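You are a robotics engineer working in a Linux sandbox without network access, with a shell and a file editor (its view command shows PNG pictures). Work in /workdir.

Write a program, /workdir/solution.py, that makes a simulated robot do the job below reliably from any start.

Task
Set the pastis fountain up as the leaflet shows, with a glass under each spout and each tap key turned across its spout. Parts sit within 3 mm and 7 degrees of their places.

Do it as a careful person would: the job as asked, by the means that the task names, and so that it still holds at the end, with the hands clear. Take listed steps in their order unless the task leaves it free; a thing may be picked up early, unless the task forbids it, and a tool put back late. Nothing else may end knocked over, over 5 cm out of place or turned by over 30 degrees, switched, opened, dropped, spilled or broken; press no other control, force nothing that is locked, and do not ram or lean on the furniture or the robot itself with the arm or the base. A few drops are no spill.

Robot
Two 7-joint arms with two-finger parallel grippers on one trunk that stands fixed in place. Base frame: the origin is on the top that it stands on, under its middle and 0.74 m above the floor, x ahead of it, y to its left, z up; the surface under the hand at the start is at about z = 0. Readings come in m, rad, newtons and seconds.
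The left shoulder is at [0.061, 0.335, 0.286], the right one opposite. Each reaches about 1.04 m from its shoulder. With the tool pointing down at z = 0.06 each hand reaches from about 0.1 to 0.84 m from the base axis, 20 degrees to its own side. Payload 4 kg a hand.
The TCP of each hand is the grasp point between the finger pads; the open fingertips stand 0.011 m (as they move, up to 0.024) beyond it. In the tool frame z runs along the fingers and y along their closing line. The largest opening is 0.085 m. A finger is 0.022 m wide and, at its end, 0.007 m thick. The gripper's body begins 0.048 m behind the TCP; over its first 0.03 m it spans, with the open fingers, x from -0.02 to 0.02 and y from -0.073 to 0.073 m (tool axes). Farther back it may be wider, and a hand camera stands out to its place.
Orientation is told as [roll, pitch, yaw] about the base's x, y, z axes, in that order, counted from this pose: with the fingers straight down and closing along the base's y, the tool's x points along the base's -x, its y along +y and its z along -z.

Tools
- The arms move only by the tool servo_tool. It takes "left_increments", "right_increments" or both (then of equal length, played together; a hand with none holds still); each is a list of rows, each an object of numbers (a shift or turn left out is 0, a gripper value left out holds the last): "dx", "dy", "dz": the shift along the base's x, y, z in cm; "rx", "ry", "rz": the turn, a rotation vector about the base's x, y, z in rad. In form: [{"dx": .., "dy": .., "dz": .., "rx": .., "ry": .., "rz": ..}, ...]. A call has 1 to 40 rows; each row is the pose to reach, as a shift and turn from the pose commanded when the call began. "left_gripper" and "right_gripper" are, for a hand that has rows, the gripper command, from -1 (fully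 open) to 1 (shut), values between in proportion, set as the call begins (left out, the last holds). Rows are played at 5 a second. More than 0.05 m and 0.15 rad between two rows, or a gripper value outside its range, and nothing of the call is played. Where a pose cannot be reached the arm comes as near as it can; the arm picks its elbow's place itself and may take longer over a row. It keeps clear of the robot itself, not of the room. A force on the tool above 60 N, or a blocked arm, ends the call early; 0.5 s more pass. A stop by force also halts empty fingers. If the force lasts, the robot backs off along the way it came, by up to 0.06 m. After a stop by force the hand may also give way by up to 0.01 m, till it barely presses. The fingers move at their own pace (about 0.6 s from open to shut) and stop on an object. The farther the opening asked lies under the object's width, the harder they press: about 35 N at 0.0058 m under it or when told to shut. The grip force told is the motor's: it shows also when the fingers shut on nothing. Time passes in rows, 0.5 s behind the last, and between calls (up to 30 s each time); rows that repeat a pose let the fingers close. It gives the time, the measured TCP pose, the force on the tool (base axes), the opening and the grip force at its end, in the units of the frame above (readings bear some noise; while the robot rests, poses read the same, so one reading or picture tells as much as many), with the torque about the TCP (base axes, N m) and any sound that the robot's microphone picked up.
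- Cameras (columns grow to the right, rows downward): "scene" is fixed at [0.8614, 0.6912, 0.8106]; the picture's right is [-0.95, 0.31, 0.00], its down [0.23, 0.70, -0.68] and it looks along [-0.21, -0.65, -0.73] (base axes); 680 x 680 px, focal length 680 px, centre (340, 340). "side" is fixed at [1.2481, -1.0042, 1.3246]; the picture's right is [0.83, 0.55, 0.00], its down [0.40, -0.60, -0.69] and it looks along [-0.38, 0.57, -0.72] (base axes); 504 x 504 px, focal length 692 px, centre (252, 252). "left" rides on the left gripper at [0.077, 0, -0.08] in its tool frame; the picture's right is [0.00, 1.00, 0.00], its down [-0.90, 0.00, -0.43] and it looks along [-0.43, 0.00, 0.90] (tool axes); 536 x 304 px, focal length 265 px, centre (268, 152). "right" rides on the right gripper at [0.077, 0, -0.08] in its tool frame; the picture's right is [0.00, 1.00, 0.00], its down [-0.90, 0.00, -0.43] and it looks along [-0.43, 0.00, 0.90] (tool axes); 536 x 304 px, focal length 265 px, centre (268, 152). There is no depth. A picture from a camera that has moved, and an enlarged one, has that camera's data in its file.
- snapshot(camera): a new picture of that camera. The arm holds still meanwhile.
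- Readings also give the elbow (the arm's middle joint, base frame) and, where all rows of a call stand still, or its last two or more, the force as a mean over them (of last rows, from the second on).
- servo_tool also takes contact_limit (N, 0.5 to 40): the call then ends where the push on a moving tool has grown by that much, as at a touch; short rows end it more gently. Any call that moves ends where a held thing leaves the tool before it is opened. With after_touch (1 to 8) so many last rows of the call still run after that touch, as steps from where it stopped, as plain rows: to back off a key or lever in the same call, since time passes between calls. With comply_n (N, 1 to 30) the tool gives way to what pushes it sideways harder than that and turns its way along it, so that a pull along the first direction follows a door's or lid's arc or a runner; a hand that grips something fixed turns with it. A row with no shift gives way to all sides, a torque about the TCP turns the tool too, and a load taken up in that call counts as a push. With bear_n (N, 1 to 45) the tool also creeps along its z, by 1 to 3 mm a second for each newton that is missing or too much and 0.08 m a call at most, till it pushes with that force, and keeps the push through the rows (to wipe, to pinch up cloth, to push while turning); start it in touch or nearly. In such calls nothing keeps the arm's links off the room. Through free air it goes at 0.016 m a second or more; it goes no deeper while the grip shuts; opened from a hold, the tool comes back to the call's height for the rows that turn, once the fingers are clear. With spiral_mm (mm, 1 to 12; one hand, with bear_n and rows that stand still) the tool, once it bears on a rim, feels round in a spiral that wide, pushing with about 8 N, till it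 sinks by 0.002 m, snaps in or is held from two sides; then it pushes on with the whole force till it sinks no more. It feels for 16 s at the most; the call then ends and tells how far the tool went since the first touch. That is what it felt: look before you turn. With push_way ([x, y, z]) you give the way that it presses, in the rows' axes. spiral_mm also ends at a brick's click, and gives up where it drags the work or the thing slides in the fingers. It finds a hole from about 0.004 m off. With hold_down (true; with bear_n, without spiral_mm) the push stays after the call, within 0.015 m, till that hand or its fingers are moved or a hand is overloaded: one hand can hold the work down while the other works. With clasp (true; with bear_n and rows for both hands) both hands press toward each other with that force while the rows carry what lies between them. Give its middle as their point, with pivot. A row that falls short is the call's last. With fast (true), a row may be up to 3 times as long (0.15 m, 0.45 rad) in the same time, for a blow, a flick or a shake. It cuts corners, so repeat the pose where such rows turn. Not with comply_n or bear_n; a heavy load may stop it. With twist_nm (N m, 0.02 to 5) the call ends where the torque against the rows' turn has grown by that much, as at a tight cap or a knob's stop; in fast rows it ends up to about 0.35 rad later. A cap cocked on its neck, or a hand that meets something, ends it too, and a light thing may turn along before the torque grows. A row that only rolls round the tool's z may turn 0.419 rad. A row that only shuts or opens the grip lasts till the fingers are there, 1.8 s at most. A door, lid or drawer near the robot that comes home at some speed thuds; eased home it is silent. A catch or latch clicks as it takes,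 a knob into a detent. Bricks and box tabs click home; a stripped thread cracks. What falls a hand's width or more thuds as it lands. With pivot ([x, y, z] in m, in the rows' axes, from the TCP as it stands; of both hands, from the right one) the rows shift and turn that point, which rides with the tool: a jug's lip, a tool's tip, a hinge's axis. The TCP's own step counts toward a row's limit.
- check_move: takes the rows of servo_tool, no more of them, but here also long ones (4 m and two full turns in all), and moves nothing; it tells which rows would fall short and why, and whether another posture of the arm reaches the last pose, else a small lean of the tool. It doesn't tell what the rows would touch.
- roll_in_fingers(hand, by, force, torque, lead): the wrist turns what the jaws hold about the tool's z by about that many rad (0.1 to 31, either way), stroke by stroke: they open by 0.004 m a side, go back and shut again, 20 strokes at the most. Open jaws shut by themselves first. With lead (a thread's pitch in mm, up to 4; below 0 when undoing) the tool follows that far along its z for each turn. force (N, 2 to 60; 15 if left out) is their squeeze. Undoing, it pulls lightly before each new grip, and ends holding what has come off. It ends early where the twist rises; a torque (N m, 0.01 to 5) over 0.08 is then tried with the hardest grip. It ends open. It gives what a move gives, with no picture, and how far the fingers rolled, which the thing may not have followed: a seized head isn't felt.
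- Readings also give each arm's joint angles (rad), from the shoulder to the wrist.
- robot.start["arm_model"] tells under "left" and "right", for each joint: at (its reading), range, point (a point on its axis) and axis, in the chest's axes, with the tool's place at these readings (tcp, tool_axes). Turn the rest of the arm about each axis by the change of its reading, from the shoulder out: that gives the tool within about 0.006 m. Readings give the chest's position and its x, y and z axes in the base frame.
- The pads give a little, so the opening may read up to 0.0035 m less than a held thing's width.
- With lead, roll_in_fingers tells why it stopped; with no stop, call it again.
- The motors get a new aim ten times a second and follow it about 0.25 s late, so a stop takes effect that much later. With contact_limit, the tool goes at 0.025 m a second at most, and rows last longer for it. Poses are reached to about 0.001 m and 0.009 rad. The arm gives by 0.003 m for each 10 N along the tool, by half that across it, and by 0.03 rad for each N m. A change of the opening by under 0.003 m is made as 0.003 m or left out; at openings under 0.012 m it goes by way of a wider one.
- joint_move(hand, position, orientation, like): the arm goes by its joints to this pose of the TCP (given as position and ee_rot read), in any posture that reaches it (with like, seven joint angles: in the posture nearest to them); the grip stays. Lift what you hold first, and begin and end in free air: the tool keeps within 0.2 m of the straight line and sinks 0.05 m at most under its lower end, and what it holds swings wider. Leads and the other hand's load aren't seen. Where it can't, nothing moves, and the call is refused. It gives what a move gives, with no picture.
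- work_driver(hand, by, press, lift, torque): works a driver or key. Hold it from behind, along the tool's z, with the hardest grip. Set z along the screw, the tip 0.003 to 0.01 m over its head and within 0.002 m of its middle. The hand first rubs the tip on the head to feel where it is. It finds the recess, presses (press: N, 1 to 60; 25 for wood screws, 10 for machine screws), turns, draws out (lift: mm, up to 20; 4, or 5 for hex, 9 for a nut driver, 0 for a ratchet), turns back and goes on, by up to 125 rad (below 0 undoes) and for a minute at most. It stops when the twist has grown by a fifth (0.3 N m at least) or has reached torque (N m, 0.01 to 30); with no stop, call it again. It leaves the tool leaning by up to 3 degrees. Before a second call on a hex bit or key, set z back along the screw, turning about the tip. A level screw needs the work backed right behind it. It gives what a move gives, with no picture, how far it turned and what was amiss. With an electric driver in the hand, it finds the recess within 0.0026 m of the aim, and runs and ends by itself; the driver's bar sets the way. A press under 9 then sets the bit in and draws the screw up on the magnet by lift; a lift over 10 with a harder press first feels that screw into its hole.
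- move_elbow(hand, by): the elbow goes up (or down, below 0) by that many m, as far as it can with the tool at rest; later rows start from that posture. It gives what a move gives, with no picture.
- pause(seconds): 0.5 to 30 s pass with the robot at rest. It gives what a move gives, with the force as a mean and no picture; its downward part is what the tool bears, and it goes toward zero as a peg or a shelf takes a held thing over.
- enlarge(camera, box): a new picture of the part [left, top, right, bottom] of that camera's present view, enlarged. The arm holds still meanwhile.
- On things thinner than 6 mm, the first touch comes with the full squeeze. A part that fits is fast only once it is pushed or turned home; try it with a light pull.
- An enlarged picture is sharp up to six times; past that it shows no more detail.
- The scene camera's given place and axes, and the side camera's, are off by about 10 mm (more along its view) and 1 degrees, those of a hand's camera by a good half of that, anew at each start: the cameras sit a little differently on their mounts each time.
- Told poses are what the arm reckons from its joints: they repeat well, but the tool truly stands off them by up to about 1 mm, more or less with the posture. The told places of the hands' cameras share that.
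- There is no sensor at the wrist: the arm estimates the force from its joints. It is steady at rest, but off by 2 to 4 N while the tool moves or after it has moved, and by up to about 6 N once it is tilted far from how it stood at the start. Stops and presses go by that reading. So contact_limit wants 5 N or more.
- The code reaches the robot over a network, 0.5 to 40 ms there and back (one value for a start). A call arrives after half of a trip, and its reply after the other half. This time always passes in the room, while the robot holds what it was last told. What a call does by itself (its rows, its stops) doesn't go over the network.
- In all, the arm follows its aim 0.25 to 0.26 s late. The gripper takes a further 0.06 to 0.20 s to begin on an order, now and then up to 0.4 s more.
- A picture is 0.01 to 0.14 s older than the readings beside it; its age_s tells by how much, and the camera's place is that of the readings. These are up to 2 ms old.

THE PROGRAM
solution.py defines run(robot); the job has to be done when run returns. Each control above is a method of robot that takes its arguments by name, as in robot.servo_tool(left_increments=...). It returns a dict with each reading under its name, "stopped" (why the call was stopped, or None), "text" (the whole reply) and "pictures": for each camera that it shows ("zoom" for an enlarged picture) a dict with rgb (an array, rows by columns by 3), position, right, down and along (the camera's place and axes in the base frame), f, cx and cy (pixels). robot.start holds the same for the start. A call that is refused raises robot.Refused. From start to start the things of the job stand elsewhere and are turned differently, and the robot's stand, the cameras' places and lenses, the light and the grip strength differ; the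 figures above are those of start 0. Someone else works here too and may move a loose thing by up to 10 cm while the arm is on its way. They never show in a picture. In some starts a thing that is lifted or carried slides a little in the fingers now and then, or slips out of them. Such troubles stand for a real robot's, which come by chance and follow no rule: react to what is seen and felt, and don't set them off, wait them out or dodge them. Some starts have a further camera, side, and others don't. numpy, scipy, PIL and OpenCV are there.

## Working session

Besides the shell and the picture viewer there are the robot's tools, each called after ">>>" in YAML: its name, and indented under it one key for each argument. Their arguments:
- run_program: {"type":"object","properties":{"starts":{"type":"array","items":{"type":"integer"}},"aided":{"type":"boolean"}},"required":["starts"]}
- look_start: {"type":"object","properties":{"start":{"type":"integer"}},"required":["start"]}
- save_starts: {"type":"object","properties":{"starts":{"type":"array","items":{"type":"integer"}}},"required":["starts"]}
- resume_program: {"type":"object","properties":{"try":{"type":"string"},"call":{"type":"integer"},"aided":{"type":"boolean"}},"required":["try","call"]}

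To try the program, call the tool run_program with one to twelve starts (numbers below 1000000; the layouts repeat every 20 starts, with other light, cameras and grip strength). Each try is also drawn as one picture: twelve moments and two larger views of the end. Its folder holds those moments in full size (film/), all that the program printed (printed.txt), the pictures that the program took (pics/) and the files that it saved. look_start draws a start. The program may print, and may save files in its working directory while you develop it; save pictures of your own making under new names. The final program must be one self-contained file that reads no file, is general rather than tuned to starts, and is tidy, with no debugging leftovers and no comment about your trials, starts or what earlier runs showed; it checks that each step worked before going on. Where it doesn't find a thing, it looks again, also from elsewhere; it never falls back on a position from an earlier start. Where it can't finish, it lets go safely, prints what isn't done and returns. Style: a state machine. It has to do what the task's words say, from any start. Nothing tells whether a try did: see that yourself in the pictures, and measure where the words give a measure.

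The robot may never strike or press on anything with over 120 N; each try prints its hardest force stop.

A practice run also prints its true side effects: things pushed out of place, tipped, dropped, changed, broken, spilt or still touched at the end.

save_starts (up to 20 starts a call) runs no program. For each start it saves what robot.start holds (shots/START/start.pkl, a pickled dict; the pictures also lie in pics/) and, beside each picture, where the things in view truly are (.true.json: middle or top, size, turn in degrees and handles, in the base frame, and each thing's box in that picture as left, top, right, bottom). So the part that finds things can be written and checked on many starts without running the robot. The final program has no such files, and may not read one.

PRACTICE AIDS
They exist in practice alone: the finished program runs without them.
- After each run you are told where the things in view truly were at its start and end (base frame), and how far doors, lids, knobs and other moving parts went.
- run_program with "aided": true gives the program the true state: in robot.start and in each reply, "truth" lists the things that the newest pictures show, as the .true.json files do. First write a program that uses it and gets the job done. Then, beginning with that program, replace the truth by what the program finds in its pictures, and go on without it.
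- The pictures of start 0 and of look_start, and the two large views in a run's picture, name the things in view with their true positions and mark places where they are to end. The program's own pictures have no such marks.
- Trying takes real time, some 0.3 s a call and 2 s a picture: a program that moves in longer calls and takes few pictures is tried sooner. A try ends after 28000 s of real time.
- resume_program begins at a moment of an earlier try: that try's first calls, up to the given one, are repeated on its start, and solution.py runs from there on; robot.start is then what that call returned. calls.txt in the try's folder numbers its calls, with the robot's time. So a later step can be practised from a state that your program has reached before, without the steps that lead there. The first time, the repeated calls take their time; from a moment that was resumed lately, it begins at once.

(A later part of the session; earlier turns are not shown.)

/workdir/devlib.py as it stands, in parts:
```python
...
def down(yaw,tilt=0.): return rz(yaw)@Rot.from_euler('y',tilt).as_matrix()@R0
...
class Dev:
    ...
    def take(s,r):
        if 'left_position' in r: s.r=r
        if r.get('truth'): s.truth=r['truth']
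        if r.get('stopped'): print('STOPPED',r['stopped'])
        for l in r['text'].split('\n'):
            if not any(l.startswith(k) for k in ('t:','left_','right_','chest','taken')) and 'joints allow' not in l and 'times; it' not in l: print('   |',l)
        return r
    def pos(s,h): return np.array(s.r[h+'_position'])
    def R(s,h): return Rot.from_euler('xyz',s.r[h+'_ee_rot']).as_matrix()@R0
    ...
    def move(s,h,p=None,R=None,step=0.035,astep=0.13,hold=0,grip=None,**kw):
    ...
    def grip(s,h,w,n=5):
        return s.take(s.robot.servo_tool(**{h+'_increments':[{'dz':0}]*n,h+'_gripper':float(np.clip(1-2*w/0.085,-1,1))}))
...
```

View /workdir/tmp/a.png

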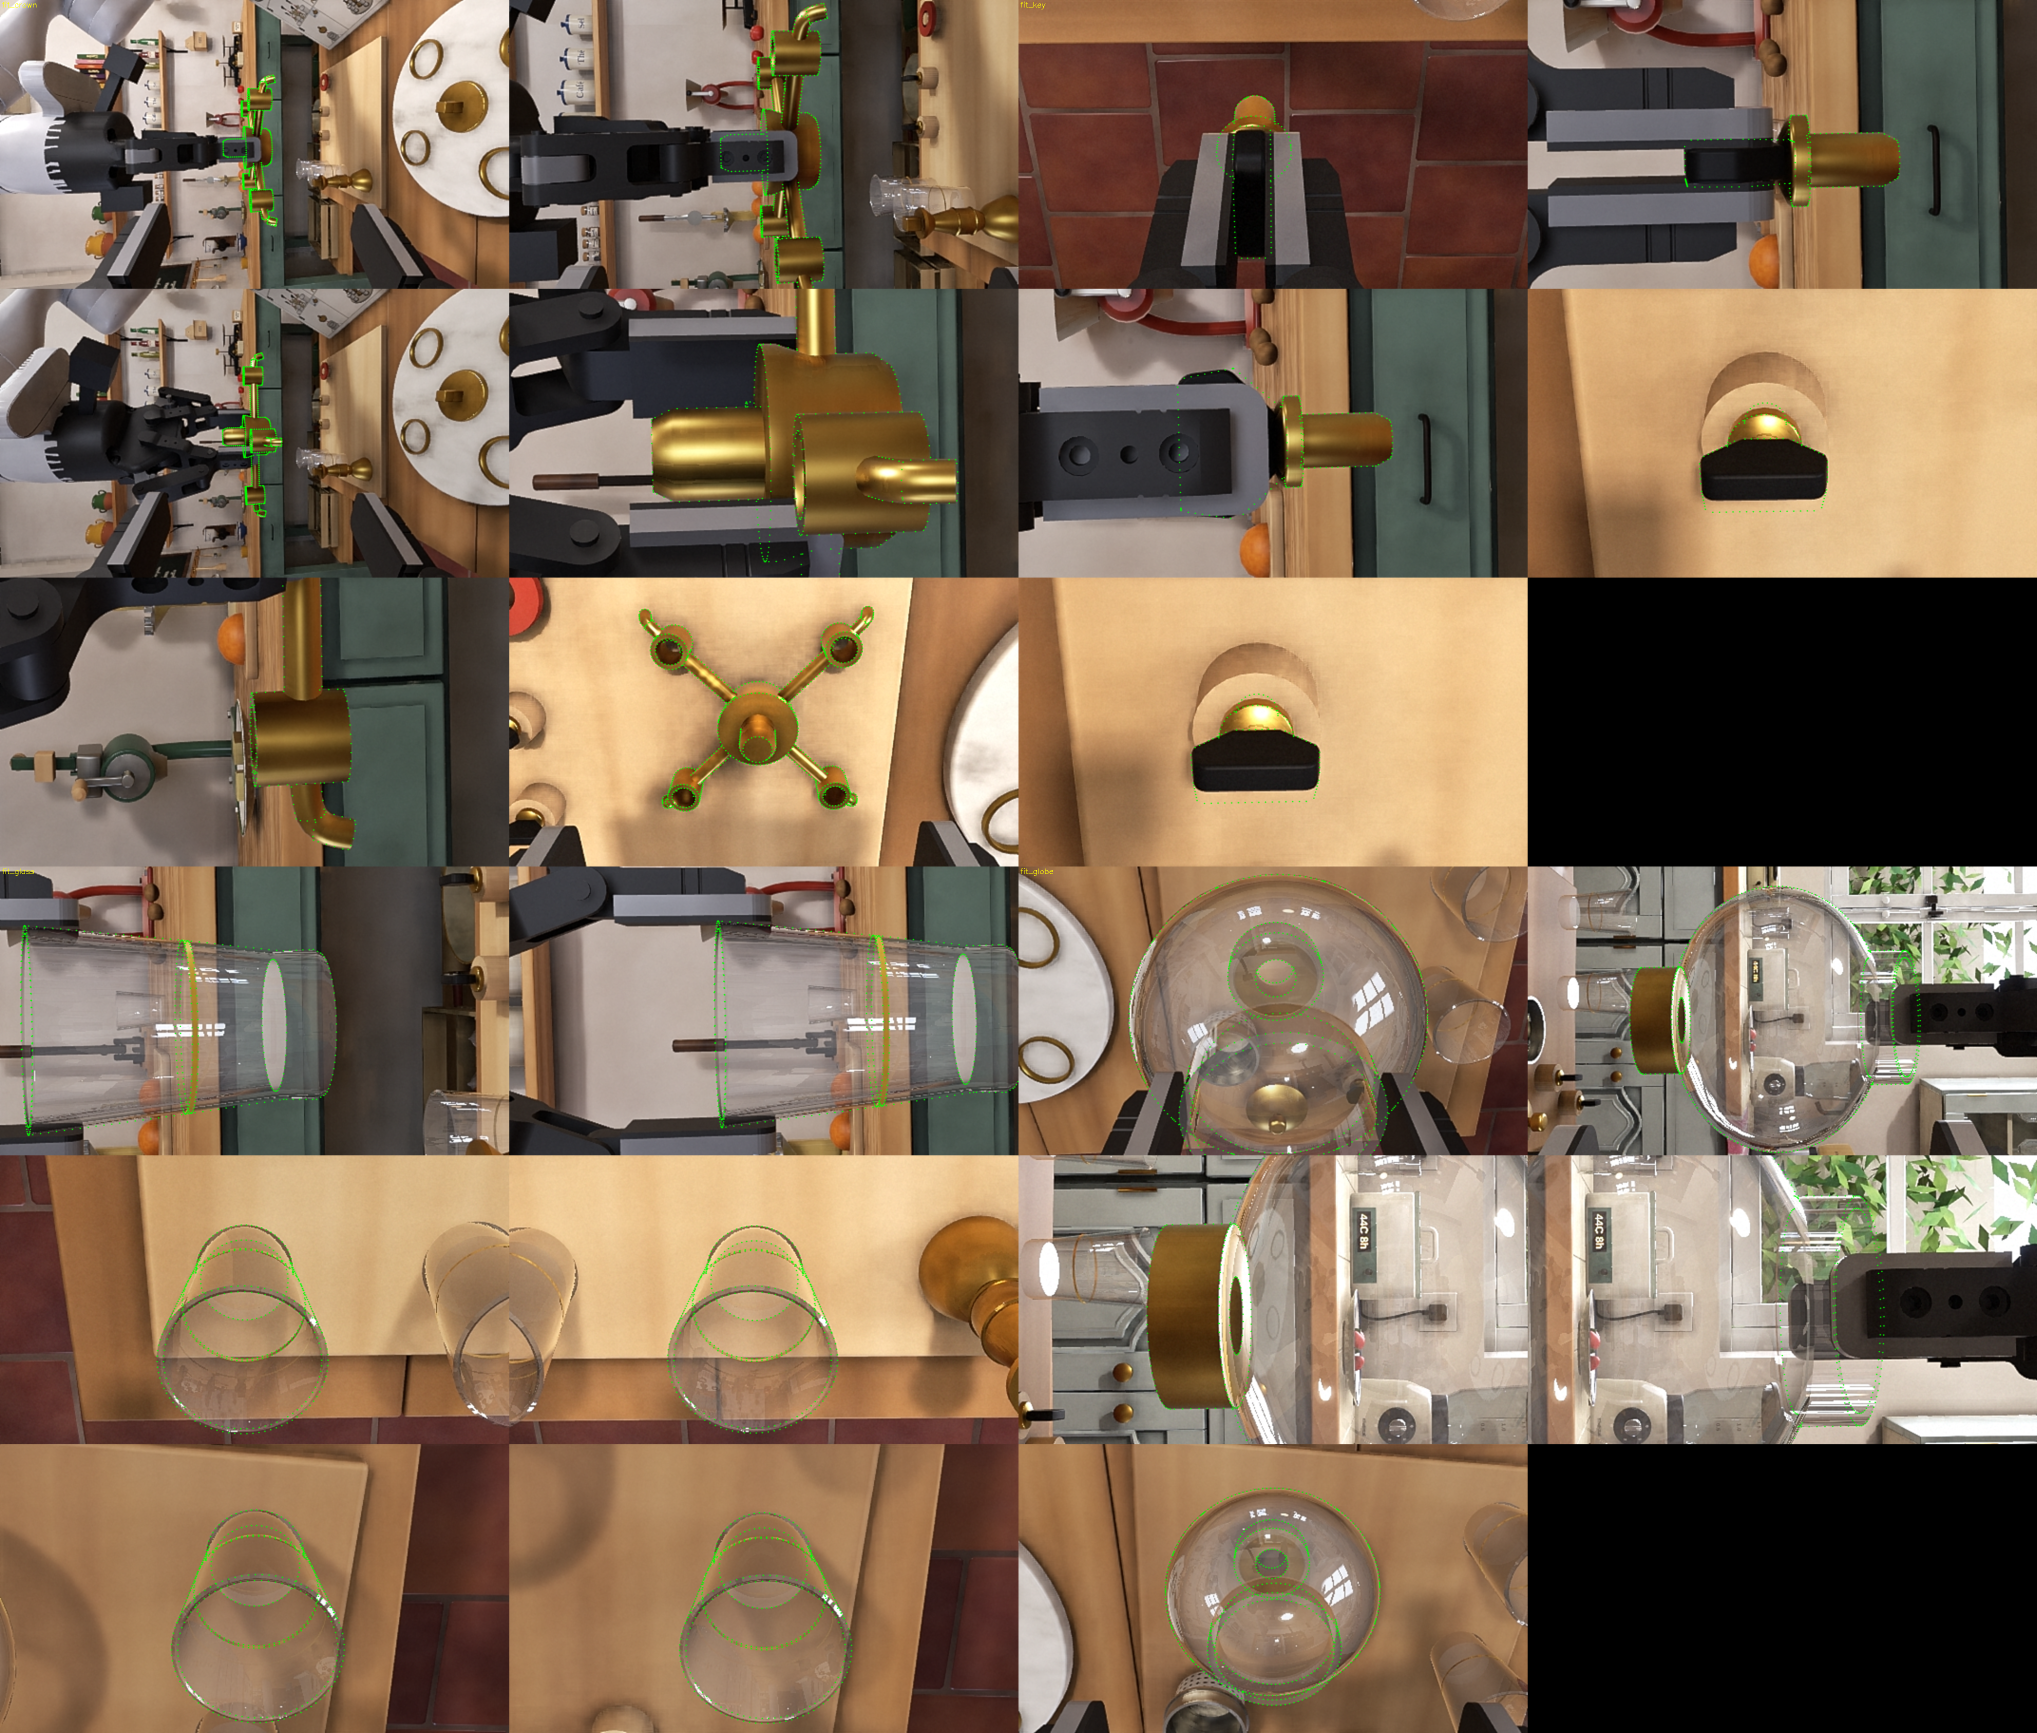

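View /workdir/tmp/b.png

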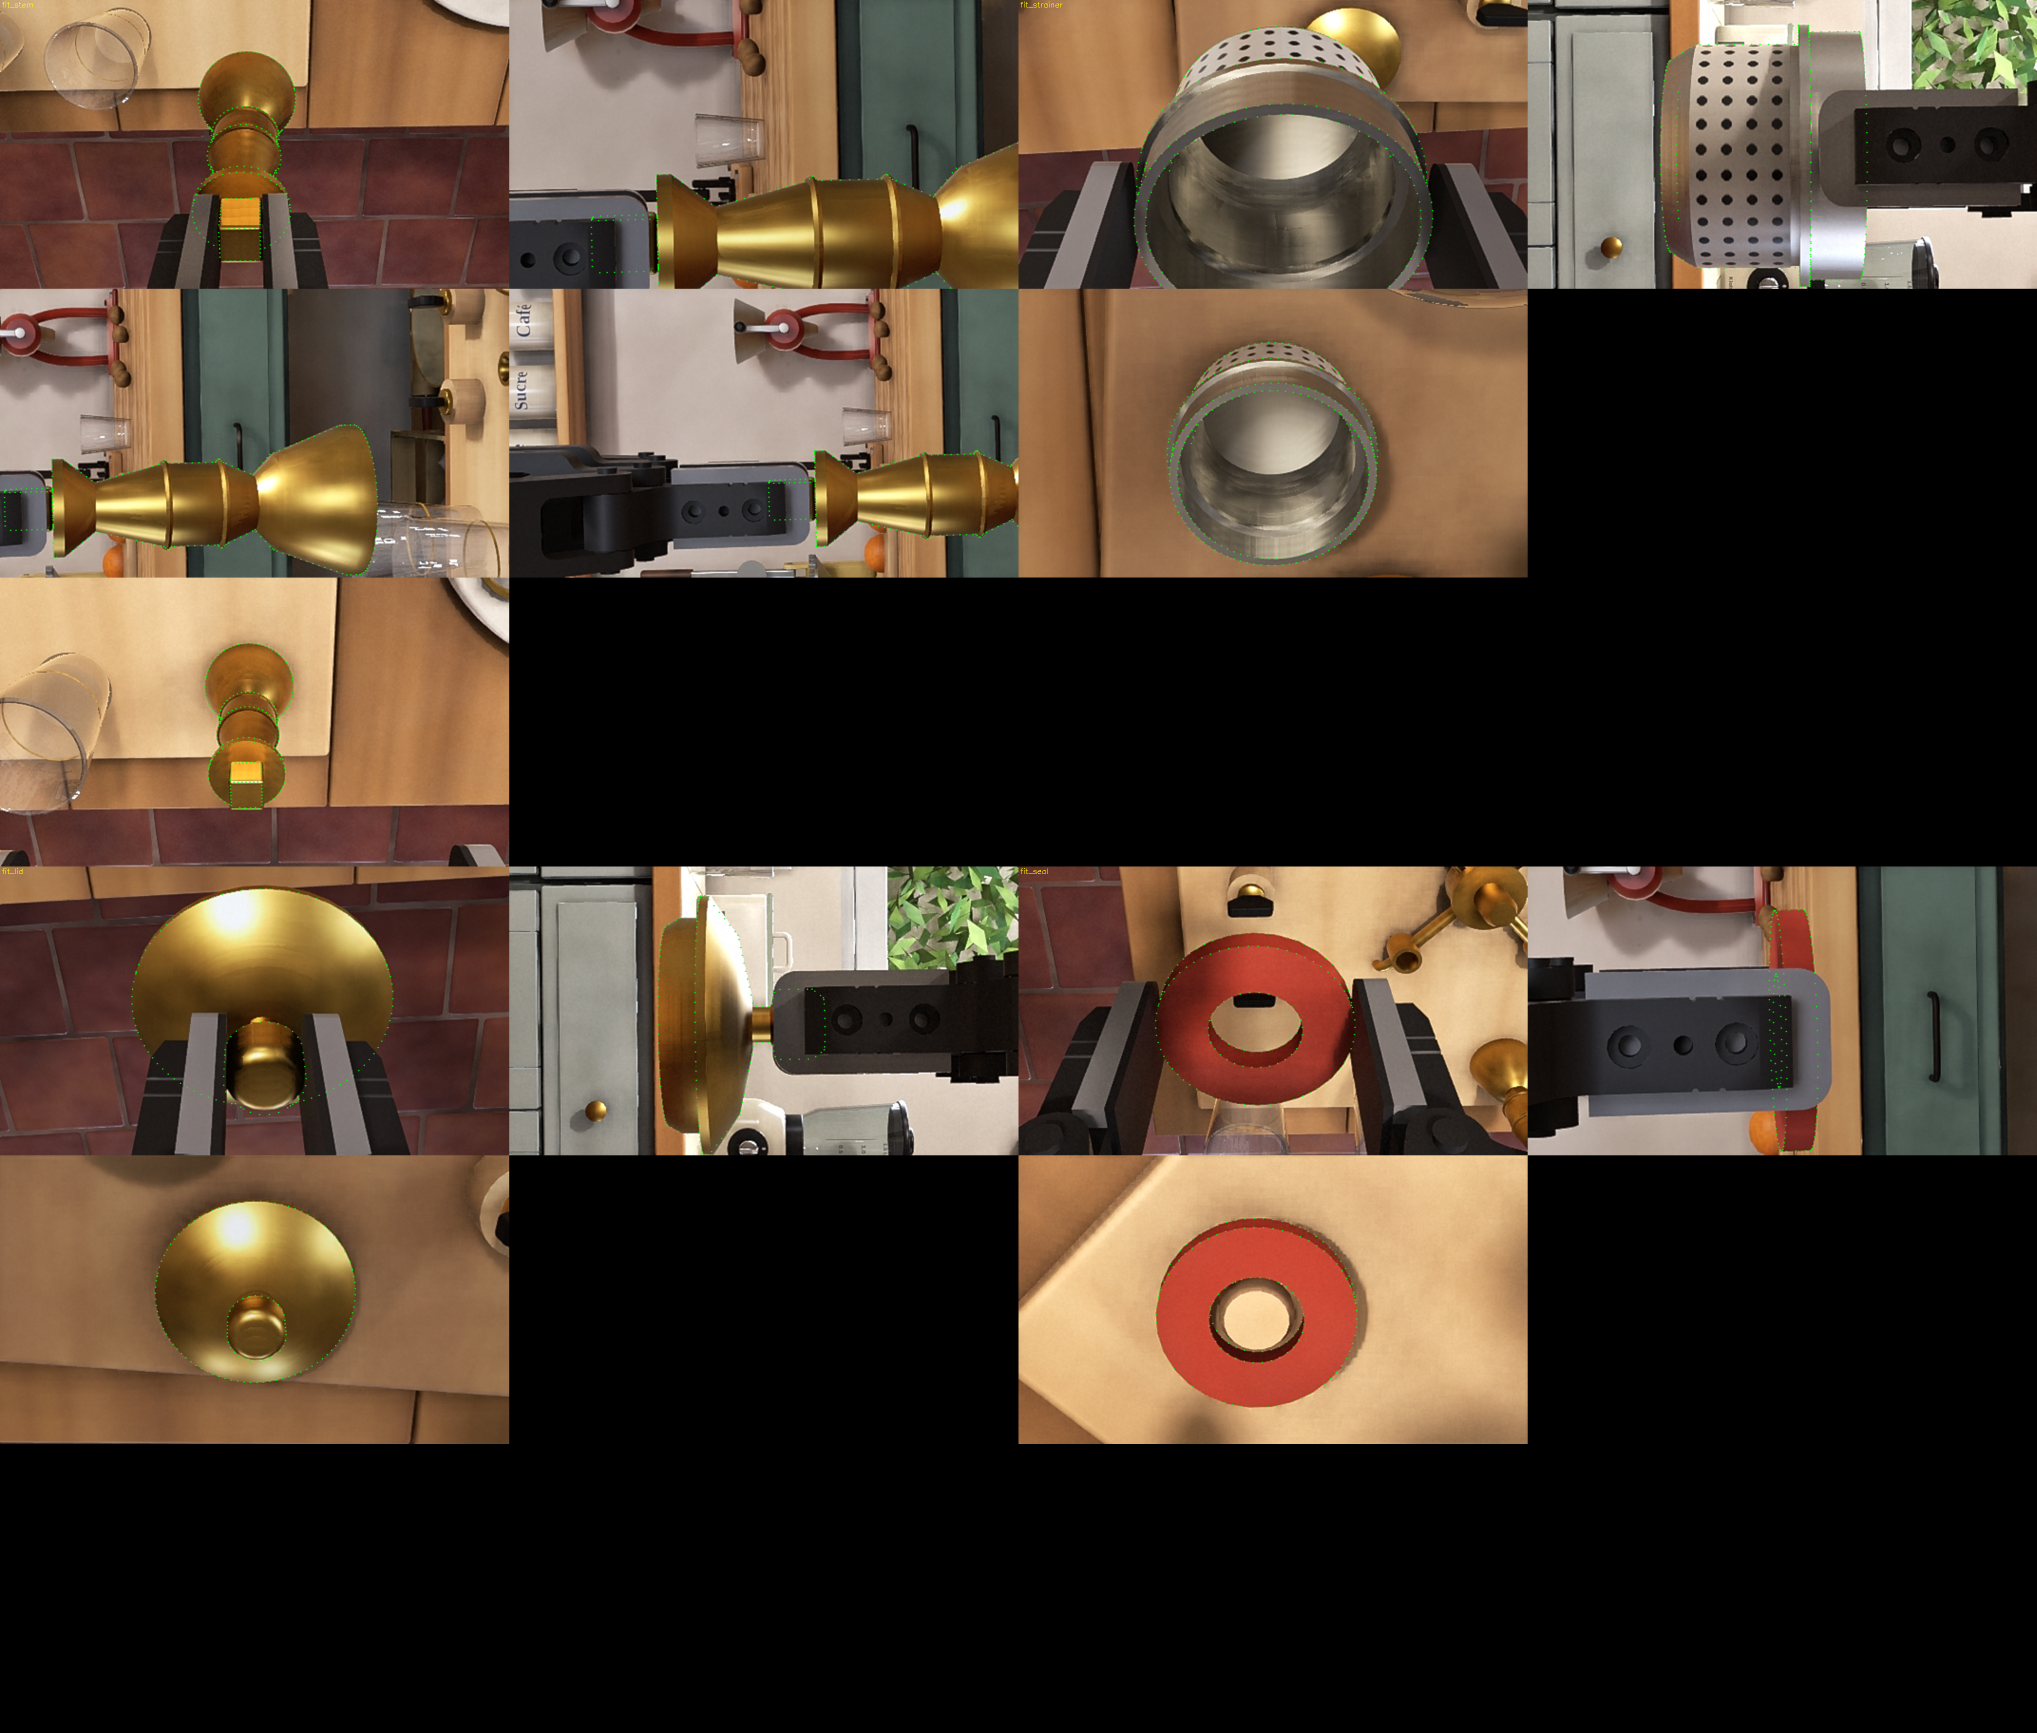

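```bash
cd /workdir; cat > e3.py <<'EOF'
def run(robot):
    D=Dev(robot); h='right'
    D.move('left',[0.5,0.4,0.3],down(0))
    def err(p,R,tag):
        e=(D.pos(h)-p)*1000; w=Rot.from_matrix(D.R(h)@R.T).as_rotvec()*1000; tip=(D.pos(h)+D.R(h)[:,2]*0.115-p-R[:,2]*0.115)*1000
        print(tag,'t',D.r['t'],'e',e.round(1),'w',w.round(0),'tip',tip.round(2),'F',D.r[h+'_wrist_force'])
    for p,yaw in (([0.6,0.05,0.17],0.1),([0.55,0.03,0.17],-0.2),([0.65,0.0,0.18],-2.3)):
        p=np.array(p); R=down(yaw)
        D.move(h,p+[0.03,0,0.05],R,hold=2); err(p+[0.03,0,0.05],R,'sight')
        D.move(h,p+[0,0,0.01],R,hold=2,step=0.02); err(p+[0,0,0.01],R,'above')
        D.move(h,p,R,hold=2,step=0.003); err(p,R,'first')
        D.take(robot.pause(seconds=1.5)); err(p,R,'paused')
        for i in range(5):
            D.move(h,p,R,hold=1); err(p,R,'corr')
        for i in range(1,5):
            D.take(robot.servo_tool(right_increments=[dict(dz=-0.1),dict(dz=-0.2)],contact_limit=6)); err(p-[0,0,0.002*i],R,'down')
        for i in range(1,6):
            D.take(robot.servo_tool(right_increments=[dict(dx=0.02)])); err(p-[0,0,0.008],R,'dx .2')
        for i in range(1,6):
            D.take(robot.servo_tool(right_increments=[dict(dy=-0.02)])); err(p-[0,0,0.008],R,'dy -.2')
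        for i in range(1,3):
            D.take(robot.servo_tool(right_increments=[dict(dy=0)])); err(p-[0,0,0.008],R,'zero')
    print(robot.check_move(right_increments=[dict(dx=20,dz=10)]))
    print(D.r['text'])
    for w in (0.06,0.03,0.02,0.014,0.0):
        r=D.grip(h,w,1); print(w,r['t'],r['right_width'],r['right_grasp_force'])
EOF
cat devlib.py e3.py > solution.py
```

```text
(no output)
```

>>> run_program:
  starts: [1]

```text
start 1: the program ran to its end; ended at 81 s after 82 calls; force stops 0; side effects: none; picture: runs/005_start1/film.png
truly, at the start (base frame, m): fountain foot middle [0.583, 0.038, 0.021], turned 92.0 degrees; fountain stem middle [0.697, -0.154, 0.063], turned 88.0 degrees; pastis glass middle [0.507, 0.422, 0.049], turned 84.0 degrees; pastis glass middle [0.691, -0.332, 0.049], turned 88.0 degrees; pastis glass middle [0.694, -0.242, 0.049], turned 88.0 degrees; pastis glass middle [0.597, 0.413, 0.049], turned 84.0 degrees; tap crown middle [0.553, -0.187, 0.035], turned 88.0 degrees; tap key middle [0.717, 0.405, 0.033], turned 84.0 degrees; tap key middle [0.608, -0.324, 0.033], turned 88.0 degrees; tap key middle [0.548, -0.322, 0.033], turned 88.0 degrees; tap key middle [0.681, 0.349, 0.033], turned 84.0 degrees; red seal middle [0.479, -0.31, 0.025], turned 88.0 degrees; glass globe middle [0.518, 0.285, 0.067], turned 84.0 degrees; ice strainer middle [0.626, 0.239, 0.033], turned 84.0 degrees; fountain lid middle [0.708, 0.275, 0.03], turned 84.0 degrees; pale fountain parts board middle [0.591, -0.239, 0.015], turned 88.0 degrees
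truly, at the end (base frame, m): fountain foot middle [0.583, 0.038, 0.021], turned 92.0 degrees; fountain stem middle [0.697, -0.154, 0.063], turned 88.0 degrees; pastis glass middle [0.507, 0.422, 0.049], turned 84.0 degrees; pastis glass middle [0.691, -0.332, 0.049], turned 88.0 degrees; pastis glass middle [0.694, -0.242, 0.049], turned 88.0 degrees; pastis glass middle [0.597, 0.413, 0.049], turned 84.0 degrees; tap crown middle [0.553, -0.187, 0.035], turned 88.0 degrees; tap key middle [0.717, 0.405, 0.033], turned 84.0 degrees; tap key middle [0.608, -0.324, 0.033], turned 88.0 degrees; tap key middle [0.548, -0.322, 0.033], turned 88.0 degrees; tap key middle [0.681, 0.349, 0.033], turned 84.0 degrees; red seal middle [0.479, -0.31, 0.025], turned 88.0 degrees; glass globe middle [0.518, 0.285, 0.067], turned 84.0 degrees; ice strainer middle [0.626, 0.239, 0.033], turned 84.0 degrees; fountain lid middle [0.708, 0.275, 0.03], turned 84.0 degrees; pale fountain parts board middle [0.591, -0.239, 0.015], turned 88.0 degrees
.9 e [-0.5 -0.  -1.1] w [-5.  5.  0.] tip [-1.04 -0.6  -1.1 ] F [-1.2, -0.6, 1.5]
dx .2 t 68.6 e [-0.4 -0.  -0.8] w [-4.  3.  0.] tip [-0.78 -0.43 -0.8 ] F [-1.2, -0.6, 1.5]
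dx .2 t 69.3 e [-0.4 -0.  -0.8] w [-4.  3.  0.] tip [-0.78 -0.43 -0.8 ] F [-1.2, -0.7, 1.5]
dx .2 t 70.0 e [-0.4 -0.  -0.8] w [-4.  3.  0.] tip [-0.78 -0.43 -0.8 ] F [-1.2, -0.7, 1.5]
dx .2 t 70.7 e [ 0.5 -0.9 -0.8] w [-4.  3.  0.] tip [ 0.12 -1.33 -0.8 ] F [-1.0, -0.5, 1.2]
dx .2 t 71.4 e [ 0.3 -0.8 -0.8] w [-4.  3.  0.] tip [-0.08 -1.23 -0.8 ] F [-0.9, -0.5, 1.2]
dy -.2 t 72.1 e [ 0.4 -0.8 -0.7] w [-4.  3.  0.] tip [ 0.02 -1.23 -0.7 ] F [-0.9, -0.5, 1.2]
dy -.2 t 72.8 e [ 0.4 -0.8 -0.7] w [-4.  3.  0.] tip [ 0.02 -1.23 -0.7 ] F [-1.0, -0.5, 1.2]
dy -.2 t 73.5 e [ 0.4 -0.8 -0.7] w [-4.  3.  0.] tip [ 0.02 -1.23 -0.7 ] F [-0.9, -0.4, 1.1]
dy -.2 t 74.2 e [ 0.4 -0.8 -0.7] w [-4.  3.  0.] tip [ 0.02 -1.23 -0.7 ] F [-1.0, -0.5, 1.2]
dy -.2 t 75.0 e [ 0.4 -0.8 -0.7] w [-4.  3.  0.] tip [ 0.02 -1.23 -0.7 ] F [-0.9, -0.5, 1.1]
zero t 75.7 e [ 0.4 -0.8 -0.7] w [-4.  3.  0.] tip [ 0.02 -1.23 -0.7 ] F [-1.0, -0.5, 1.1]
zero t 76.4 e [ 0.4 -0.8 -0.7] w [-4.  3.  0.] tip [ 0.02 -1.23 -0.7 ] F [-1.0, -0.5, 1.2]
{'stopped': None, 'text': 'right hand would fall short: row 1 (row 1: joint 4 at its end (1 is at the shoulder); short by 0.187 m and 0.0 rad; no clear posture reaches the last pose from here)', 'right hand would fall short': 'row 1 (row 1: joint 4 at its end (1 is at the shoulder); short by 0.187 m and 0.0 rad; no clear posture reaches the last pose from here)', 'pictures': {}}
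t: 76.4
left_position: [0.5001, 0.4, 0.3]
left_ee_rot: [-0.002, 0.0, 0.002]
left_wrist_force: [0.9, 0.1, 1.2]
left_mean force: [0.89, 0.07, 1.21]
left_torque: [0.03, 0.05, 0.02]
left_width: 0.0853
left_grasp_force: 0.0
left_joint angles: [-0.609, 0.419, -0.677, 1.449, 0.262, 1.365, 3.061]
left_elbow: [0.1929, 0.431, 0.6719]
right_position: [0.6504, -0.0008, 0.1713]
right_ee_rot: [0.0, -0.005, -2.3]
right_wrist_force: [-1.0, -0.5, 1.2]
right_mean force: [-0.99, -0.5, 1.18]
right_torque: [-0.06, -0.2, -0.1]
right_width: 0.0853
right_grasp_force: 0.0
right_joint angles: [0.44, 1.061, -0.272, 0.571, 0.239, 1.534, 0.255]
right_elbow: [0.3941, -0.179, 0.4929]
right joints allow a turn about the tool's z of: [3.491, -2.967]
chest position: [-0.0001, 0.0002, 0.2858]
chest axes: [[1.0, 0.0, 0.0], [0.0, 1.0, 0.0], [0.0, 0.0, 1.0]]
0.06 77.3 0.06 0.1
0.03 78.2 0.03 0.0
0.02 79.1 0.02 0.1
0.014 80.0 0.014 0.1
0.0 80.9 0.0 28.0
```

```bash
cd /workdir; cut -c1-400 runs/005_start1/printed.txt
```

```text
sight t 5.8 e [-0.3 -0.1 -0.1] w [ 3.  2. -1.] tip [-0.56  0.22 -0.1 ] F [-1.0, -0.6, 1.0]
above t 7.3 e [0.6 0.1 0.4] w [-3. -3. -1.] tip [ 0.98 -0.21  0.4 ] F [-0.5, -0.1, 0.9]
first t 9.0 e [-0.2 -0.1 -0.4] w [ 1.  2. -0.] tip [-0.44 -0.01 -0.4 ] F [0.1, -0.2, 2.0]
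paused t 11.0 e [-0.2 -0.1 -0.3] w [ 1.  2. -0.] tip [-0.44 -0.01 -0.3 ] F [0.2, -0.2, 2.1]
corr t 11.9 e [-0.2 -0.1 -0.2] w [ 1.  2. -0.] tip [-0.44 -0.01 -0.2 ] F [0.3, -0.2, 2.1]
corr t 12.8 e [-0.3  0.1 -0.2] w [-5. -3. -0.] tip [ 0.1  -0.44 -0.2 ] F [0.6, -0.6, 1.9]
corr t 13.8 e [ 0.8 -0.1  0.6] w [ 2.  2. -1.] tip [0.55 0.11 0.6 ] F [-0.1, 0.1, 0.6]
corr t 14.7 e [ 0.1  0.4 -0.1] w [ 2.  2. -1.] tip [-0.15  0.61 -0.1 ] F [-0.2, -0.1, 0.5]
corr t 15.6 e [-0.5 -0.6 -0.1] w [-2. -3.  5.] tip [-0.13 -0.79 -0.1 ] F [0.5, 0.3, 1.0]
down t 16.5 e [-0.5 -0.6  0.2] w [-2. -2.  5.] tip [-0.25 -0.8   0.2 ] F [0.5, 0.4, 1.3]
down t 17.4 e [-0.4 -0.3 -0.1] w [-2. -2.  5.] tip [-0.15 -0.5  -0.1 ] F [1.1, 0.2, 1.9]
down t 18.3 e [-0.3 -0.2 -0.1] w [-2. -2.  5.] tip [-0.05 -0.4  -0.1 ] F [1.4, 0.5, 2.2]
down t 19.2 e [-0.4 -0.4 -0.2] w [-2. -2.  5.] tip [-0.15 -0.6  -0.2 ] F [1.0, 0.1, 2.4]
dx .2 t 19.9 e [-0.3 -0.3 -0.1] w [-2. -2.  5.] tip [-0.05 -0.5  -0.1 ] F [1.0, 0.1, 2.4]
dx .2 t 20.6 e [-0.3 -0.3  0. ] w [-2. -2.  5.] tip [-0.05 -0.5   0.  ] F [0.9, 0.1, 2.4]
dx .2 t 21.3 e [-0.3 -0.3  0. ] w [-2. -2.  5.] tip [-0.05 -0.5   0.  ] F [0.9, 0.1, 2.4]
dx .2 t 22.0 e [ 0.2  0.6 -0.2] w [-2. -2.  5.] tip [ 0.45  0.4  -0.2 ] F [0.5, -0.4, 1.6]
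dx .2 t 22.7 e [ 0.1  0.4 -0.4] w [-2. -2.  5.] tip [ 0.35  0.2  -0.4 ] F [0.4, -0.5, 1.7]
dy -.2 t 23.4 e [ 1.  -0.5 -0.2] w [-2. -2.  5.] tip [ 1.25 -0.7  -0.2 ] F [-0.2, -0.2, 1.5]
dy -.2 t 24.1 e [ 0.8 -0.3 -0.4] w [-2. -2.  5.] tip [ 1.05 -0.5  -0.4 ] F [-0.2, -0.2, 1.4]
dy -.2 t 24.8 e [ 0.2 -1.  -0.5] w [-2. -2.  5.] tip [ 0.45 -1.2  -0.5 ] F [-0.1, -0.3, 1.4]
dy -.2 t 25.5 e [ 0.3 -0.9 -0.3] w [-2. -2.  5.] tip [ 0.55 -1.1  -0.3 ] F [-0.1, -0.2, 1.4]
dy -.2 t 26.2 e [ 0.2 -0.9 -0.5] w [-2. -2.  5.] tip [ 0.45 -1.1  -0.5 ] F [-0.1, -0.2, 1.4]
zero t 26.9 e [ 0.2 -0.9 -0.4] w [-2. -2.  5.] tip [ 0.45 -1.1  -0.4 ] F [0.0, -0.2, 1.4]
zero t 27.6 e [ 0.2 -0.9 -0.4] w [-2. -2.  5.] tip [ 0.45 -1.1  -0.4 ] F [0.0, -0.2, 1.4]
sight t 29.1 e [0.1 0.2 0.2] w [-1. -5.  3.] tip [0.66 0.09 0.2 ] F [0.0, 0.6, 0.7]
above t 30.6 e [-0.1 -0.1  0.1] w [ 4.  1. -6.] tip [-0.23  0.4   0.1 ] F [1.4, -0.2, 0.4]
first t 32.3 e [ 0.2 -0.3  0.1] w [2. 2. 3.] tip [ 0.02 -0.03  0.1 ] F [-0.7, 0.4, 2.3]
paused t 34.3 e [ 0.2 -0.3  0.2] w [2. 2. 3.] tip [ 0.02 -0.03  0.2 ] F [-0.7, 0.4, 2.3]
corr t 35.2 e [ 0.2 -0.1  0.1] w [-9.  2.  3.] tip [-0.   -1.11  0.1 ] F [-0.5, 0.2, 0.8]
corr t 36.1 e [-0.1  0.  -0.1] w [ 4. -3. -4.] tip [ 0.22  0.4  -0.1 ] F [-0.3, 0.4, -0.1]
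corr t 37.0 e [-0.2  0.  -0.3] w [ 4. -3. -4.] tip [ 0.12  0.4  -0.3 ] F [-0.4, 0.4, -0.1]
corr t 37.9 e [-0.3  0.  -0.4] w [-2.  5.  5.] tip [-0.82 -0.25 -0.4 ] F [0.4, 0.1, 0.8]
corr t 38.8 e [ 0.7 -0.9  0.7] w [ 2. -0. -1.] tip [ 0.75 -0.67  0.7 ] F [-0.4, 0.4, 0.9]
down t 39.7 e [ 1.2 -0.3  0.4] w [ 0.  0. -1.] tip [ 1.2 -0.3  0.4] F [-0.2, 0.1, 1.1]
down t 40.6 e [1.1 0.  0.2] w [ 0.  2. -1.] tip [0.87 0.05 0.2 ] F [-0.3, -0.2, 1.4]
down t 41.5 e [1.  0.  0.9] w [ 0.  2. -1.] tip [0.77 0.05 0.9 ] F [-0.1, -0.2, 1.8]
down t 42.5 e [ 0.4 -0.7  0.4] w [ 0.  2. -1.] tip [ 0.17 -0.65  0.4 ] F [-0.1, 0.3, 1.7]
dx .2 t 43.1 e [ 0.4 -0.5  0.7] w [ 2. -0. -1.] tip [ 0.45 -0.27  0.7 ] F [0.0, 0.3, 1.7]
dx .2 t 43.9 e [1.1 0.3 0.6] w [ 0.  2. -1.] tip [0.87 0.35 0.6 ] F [-0.3, 0.1, 1.6]
dx .2 t 44.6 e [1.2 0.1 0.7] w [ 0.  2. -1.] tip [0.97 0.15 0.7 ] F [-0.3, 0.0, 1.6]
dx .2 t 45.3 e [1.2 0.1 0.7] w [ 2. -0. -1.] tip [1.25 0.33 0.7 ] F [-0.2, 0.0, 1.5]
dx .2 t 46.0 e [1.2 0.2 0.7] w [ 0.  2. -1.] tip [0.97 0.25 0.7 ] F [-0.2, 0.0, 1.5]
dy -.2 t 46.7 e [1.2 0.2 0.7] w [ 0.  2. -1.] tip [0.97 0.25 0.7 ] F [-0.2, 0.0, 1.5]
dy -.2 t 47.4 e [ 2.1 -0.4  0.9] w [ 0.  0. -1.] tip [ 2.1 -0.4  0.9] F [-0.2, -0.1, 1.4]
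dy -.2 t 48.1 e [ 2.  -0.4  0.7] w [ 0.  2. -1.] tip [ 1.77 -0.35  0.7 ] F [-0.2, 0.0, 1.3]
dy -.2 t 48.8 e [ 2.  -0.3  0.8] w [ 0.  2. -1.] tip [ 1.77 -0.25  0.8 ] F [-0.2, -0.1, 1.3]
dy -.2 t 49.5 e [ 1.2 -1.2  0.7] w [ 2. -0. -1.] tip [ 1.25 -0.97  0.7 ] F [-0.1, 0.3, 1.1]
zero t 50.2 e [ 1.2 -1.2  0.7] w [ 2. -0. -1.] tip [ 1.25 -0.97  0.7 ] F [-0.1, 0.3, 1.1]
zero t 50.9 e [ 1.2 -1.2  0.6] w [ 0.  2. -1.] tip [ 0.97 -1.15  0.6 ] F [-0.2, 0.3, 1.1]
   | right hand out of reach, approached as far as the arm can: row 16 (row 16: joint 4 at its end (1 is at the shoulder); short by 0.006 m and 0.07 rad)
sight t 54.6 e [-12.5   2.6  -6.3] w [  4.  -1. 185.] tip [-12.46   3.11  -6.3 ] F [-0.3, -0.1, 1.0]
above t 56.1 e [-0.5 -0.2 -0.5] w [-4.  3.  0.] tip [-0.88 -0.63 -0.5 ] F [-0.2, 0.0, 0.4]
first t 57.8 e [ 0.5 -0.1  0.3] w [ 3. -3. -0.] tip [0.81 0.24 0.3 ] F [0.0, 0.2, 2.1]
paused t 59.8 e [ 0.5 -0.1  0.3] w [ 3. -3. -0.] tip [0.81 0.24 0.3 ] F [-0.1, 0.2, 2.0]
corr t 60.7 e [ 0.5 -0.1  0.3] w [ 3. -3. -0.] tip [0.81 0.24 0.3 ] F [-0.1, 0.2, 2.0]
corr t 61.6 e [-0.3  0.5 -0.8] w [-5.  5.  0.] tip [-0.84 -0.1  -0.8 ] F [-0.6, 0.3, 0.9]
corr t 62.5 e [ 0.6 -0.6  0.3] w [ 2. -2. -0.] tip [ 0.83 -0.34  0.3 ] F [-0.7, 0.9, 0.8]
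corr t 63.4 e [-0.2  0.5  0.8] w [ 2. -2. -0.] tip [0.03 0.76 0.8 ] F [-0.3, 0.2, 1.2]
corr t 64.3 e [-0.9 -0.5 -0.6] w [-4.  3. -1.] tip [-1.28 -0.93 -0.6 ] F [0.1, 0.3, 1.6]
down t 65.2 e [-0.7 -0.3 -0.5] w [-4.  3. -1.] tip [-1.08 -0.73 -0.5 ] F [-0.2, 0.1, 1.5]
down t 66.1 e [-0.8 -0.4 -0.6] w [-4.  3. -1.] tip [-1.18 -0.83 -0.6 ] F [-0.5, -0.3, 1.5]
down t 67.0 e [-0.7 -0.  -0.3] w [-4.  3. -1.] tip [-1.08 -0.43 -0.3 ] F [-0.8, -0.4, 1.4]
down t 67.9 e [-0.5 -0.  -1.1] w [-5.  5.  0.] tip [-1.04 -0.6  -1.1 ] F [-1.2, -0.6, 1.5]
dx .2 t 68.6 e [-0.4 -0.  -0.8] w [-4.  3.  0.] tip [-0.78 -0.43 -0.8 ] F [-1.2, -0.6, 1.5]
dx .2 t 69.3 e [-0.4 -0.  -0.8] w [-4.  3.  0.] tip [-0.78 -0.43 -0.8 ] F [-1.2, -0.7, 1.5]
dx .2 t 70.0 e [-0.4 -0.  -0.8] w [-4.  3.  0.] tip [-0.78 -0.43 -0.8 ] F [-1.2, -0.7, 1.5]
dx .2 t 70.7 e [ 0.5 -0.9 -0.8] w [-4.  3.  0.] tip [ 0.12 -1.33 -0.8 ] F [-1.0, -0.5, 1.2]
dx .2 t 71.4 e [ 0.3 -0.8 -0.8] w [-4.  3.  0.] tip [-0.08 -1.23 -0.8 ] F [-0.9, -0.5, 1.2]
dy -.2 t 72.1 e [ 0.4 -0.8 -0.7] w [-4.  3.  0.] tip [ 0.02 -1.23 -0.7 ] F [-0.9, -0.5, 1.2]
dy -.2 t 72.8 e [ 0.4 -0.8 -0.7] w [-4.  3.  0.] tip [ 0.02 -1.23 -0.7 ] F [-1.0, -0.5, 1.2]
dy -.2 t 73.5 e [ 0.4 -0.8 -0.7] w [-4.  3.  0.] tip [ 0.02 -1.23 -0.7 ] F [-0.9, -0.4, 1.1]
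dy -.2 t 74.2 e [ 0.4 -0.8 -0.7] w [-4.  3.  0.] tip [ 0.02 -1.23 -0.7 ] F [-1.0, -0.5, 1.2]
dy -.2 t 75.0 e [ 0.4 -0.8 -0.7] w [-4.  3.  0.] tip [ 0.02 -1.23 -0.7 ] F [-0.9, -0.5, 1.1]
zero t 75.7 e [ 0.4 -0.8 -0.7] w [-4.  3.  0.] tip [ 0.02 -1.23 -0.7 ] F [-1.0, -0.5, 1.1]
zero t 76.4 e [ 0.4 -0.8 -0.7] w [-4.  3.  0.] tip [ 0.02 -1.23 -0.7 ] F [-1.0, -0.5, 1.2]
{'stopped': None, 'text': 'right hand would fall short: row 1 (row 1: joint 4 at its end (1 is at the shoulder); short by 0.187 m and 0.0 rad; no clear posture reaches the last pose from here)', 'right hand would fall short': 'row 1 (row 1: joint 4 at its end (1 is at the shoulder); short by 0.187 m and 0.0 rad; no clear posture reaches the last pose from here)', 'pictures': {}}
t: 76.4
left_position: [0.5001, 0.4, 0.3]
left_ee_rot: [-0.002, 0.0, 0.002]
left_wrist_force: [0.9, 0.1, 1.2]
left_mean force: [0.89, 0.07, 1.21]
left_torque: [0.03, 0.05, 0.02]
left_width: 0.0853
left_grasp_force: 0.0
left_joint angles: [-0.609, 0.419, -0.677, 1.449, 0.262, 1.365, 3.061]
left_elbow: [0.1929, 0.431, 0.6719]
right_position: [0.6504, -0.0008, 0.1713]
right_ee_rot: [0.0, -0.005, -2.3]
right_wrist_force: [-1.0, -0.5, 1.2]
right_mean force: [-0.99, -0.5, 1.18]
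right_torque: [-0.06, -0.2, -0.1]
right_width: 0.0853
right_grasp_force: 0.0
right_joint angles: [0.44, 1.061, -0.272, 0.571, 0.239, 1.534, 0.255]
right_elbow: [0.3941, -0.179, 0.4929]
right joints allow a turn about the tool's z of: [3.491, -2.967]
chest position: [-0.0001, 0.0002, 0.2858]
chest axes: [[1.0, 0.0, 0.0], [0.0, 1.0, 0.0], [0.0, 0.0, 1.0]]
0.06 77.3 0.06 0.1
0.03 78.2 0.03 0.0
0.02 79.1 0.02 0.1
0.014 80.0 0.014 0.1
0.0 80.9 0.0 28.0
```

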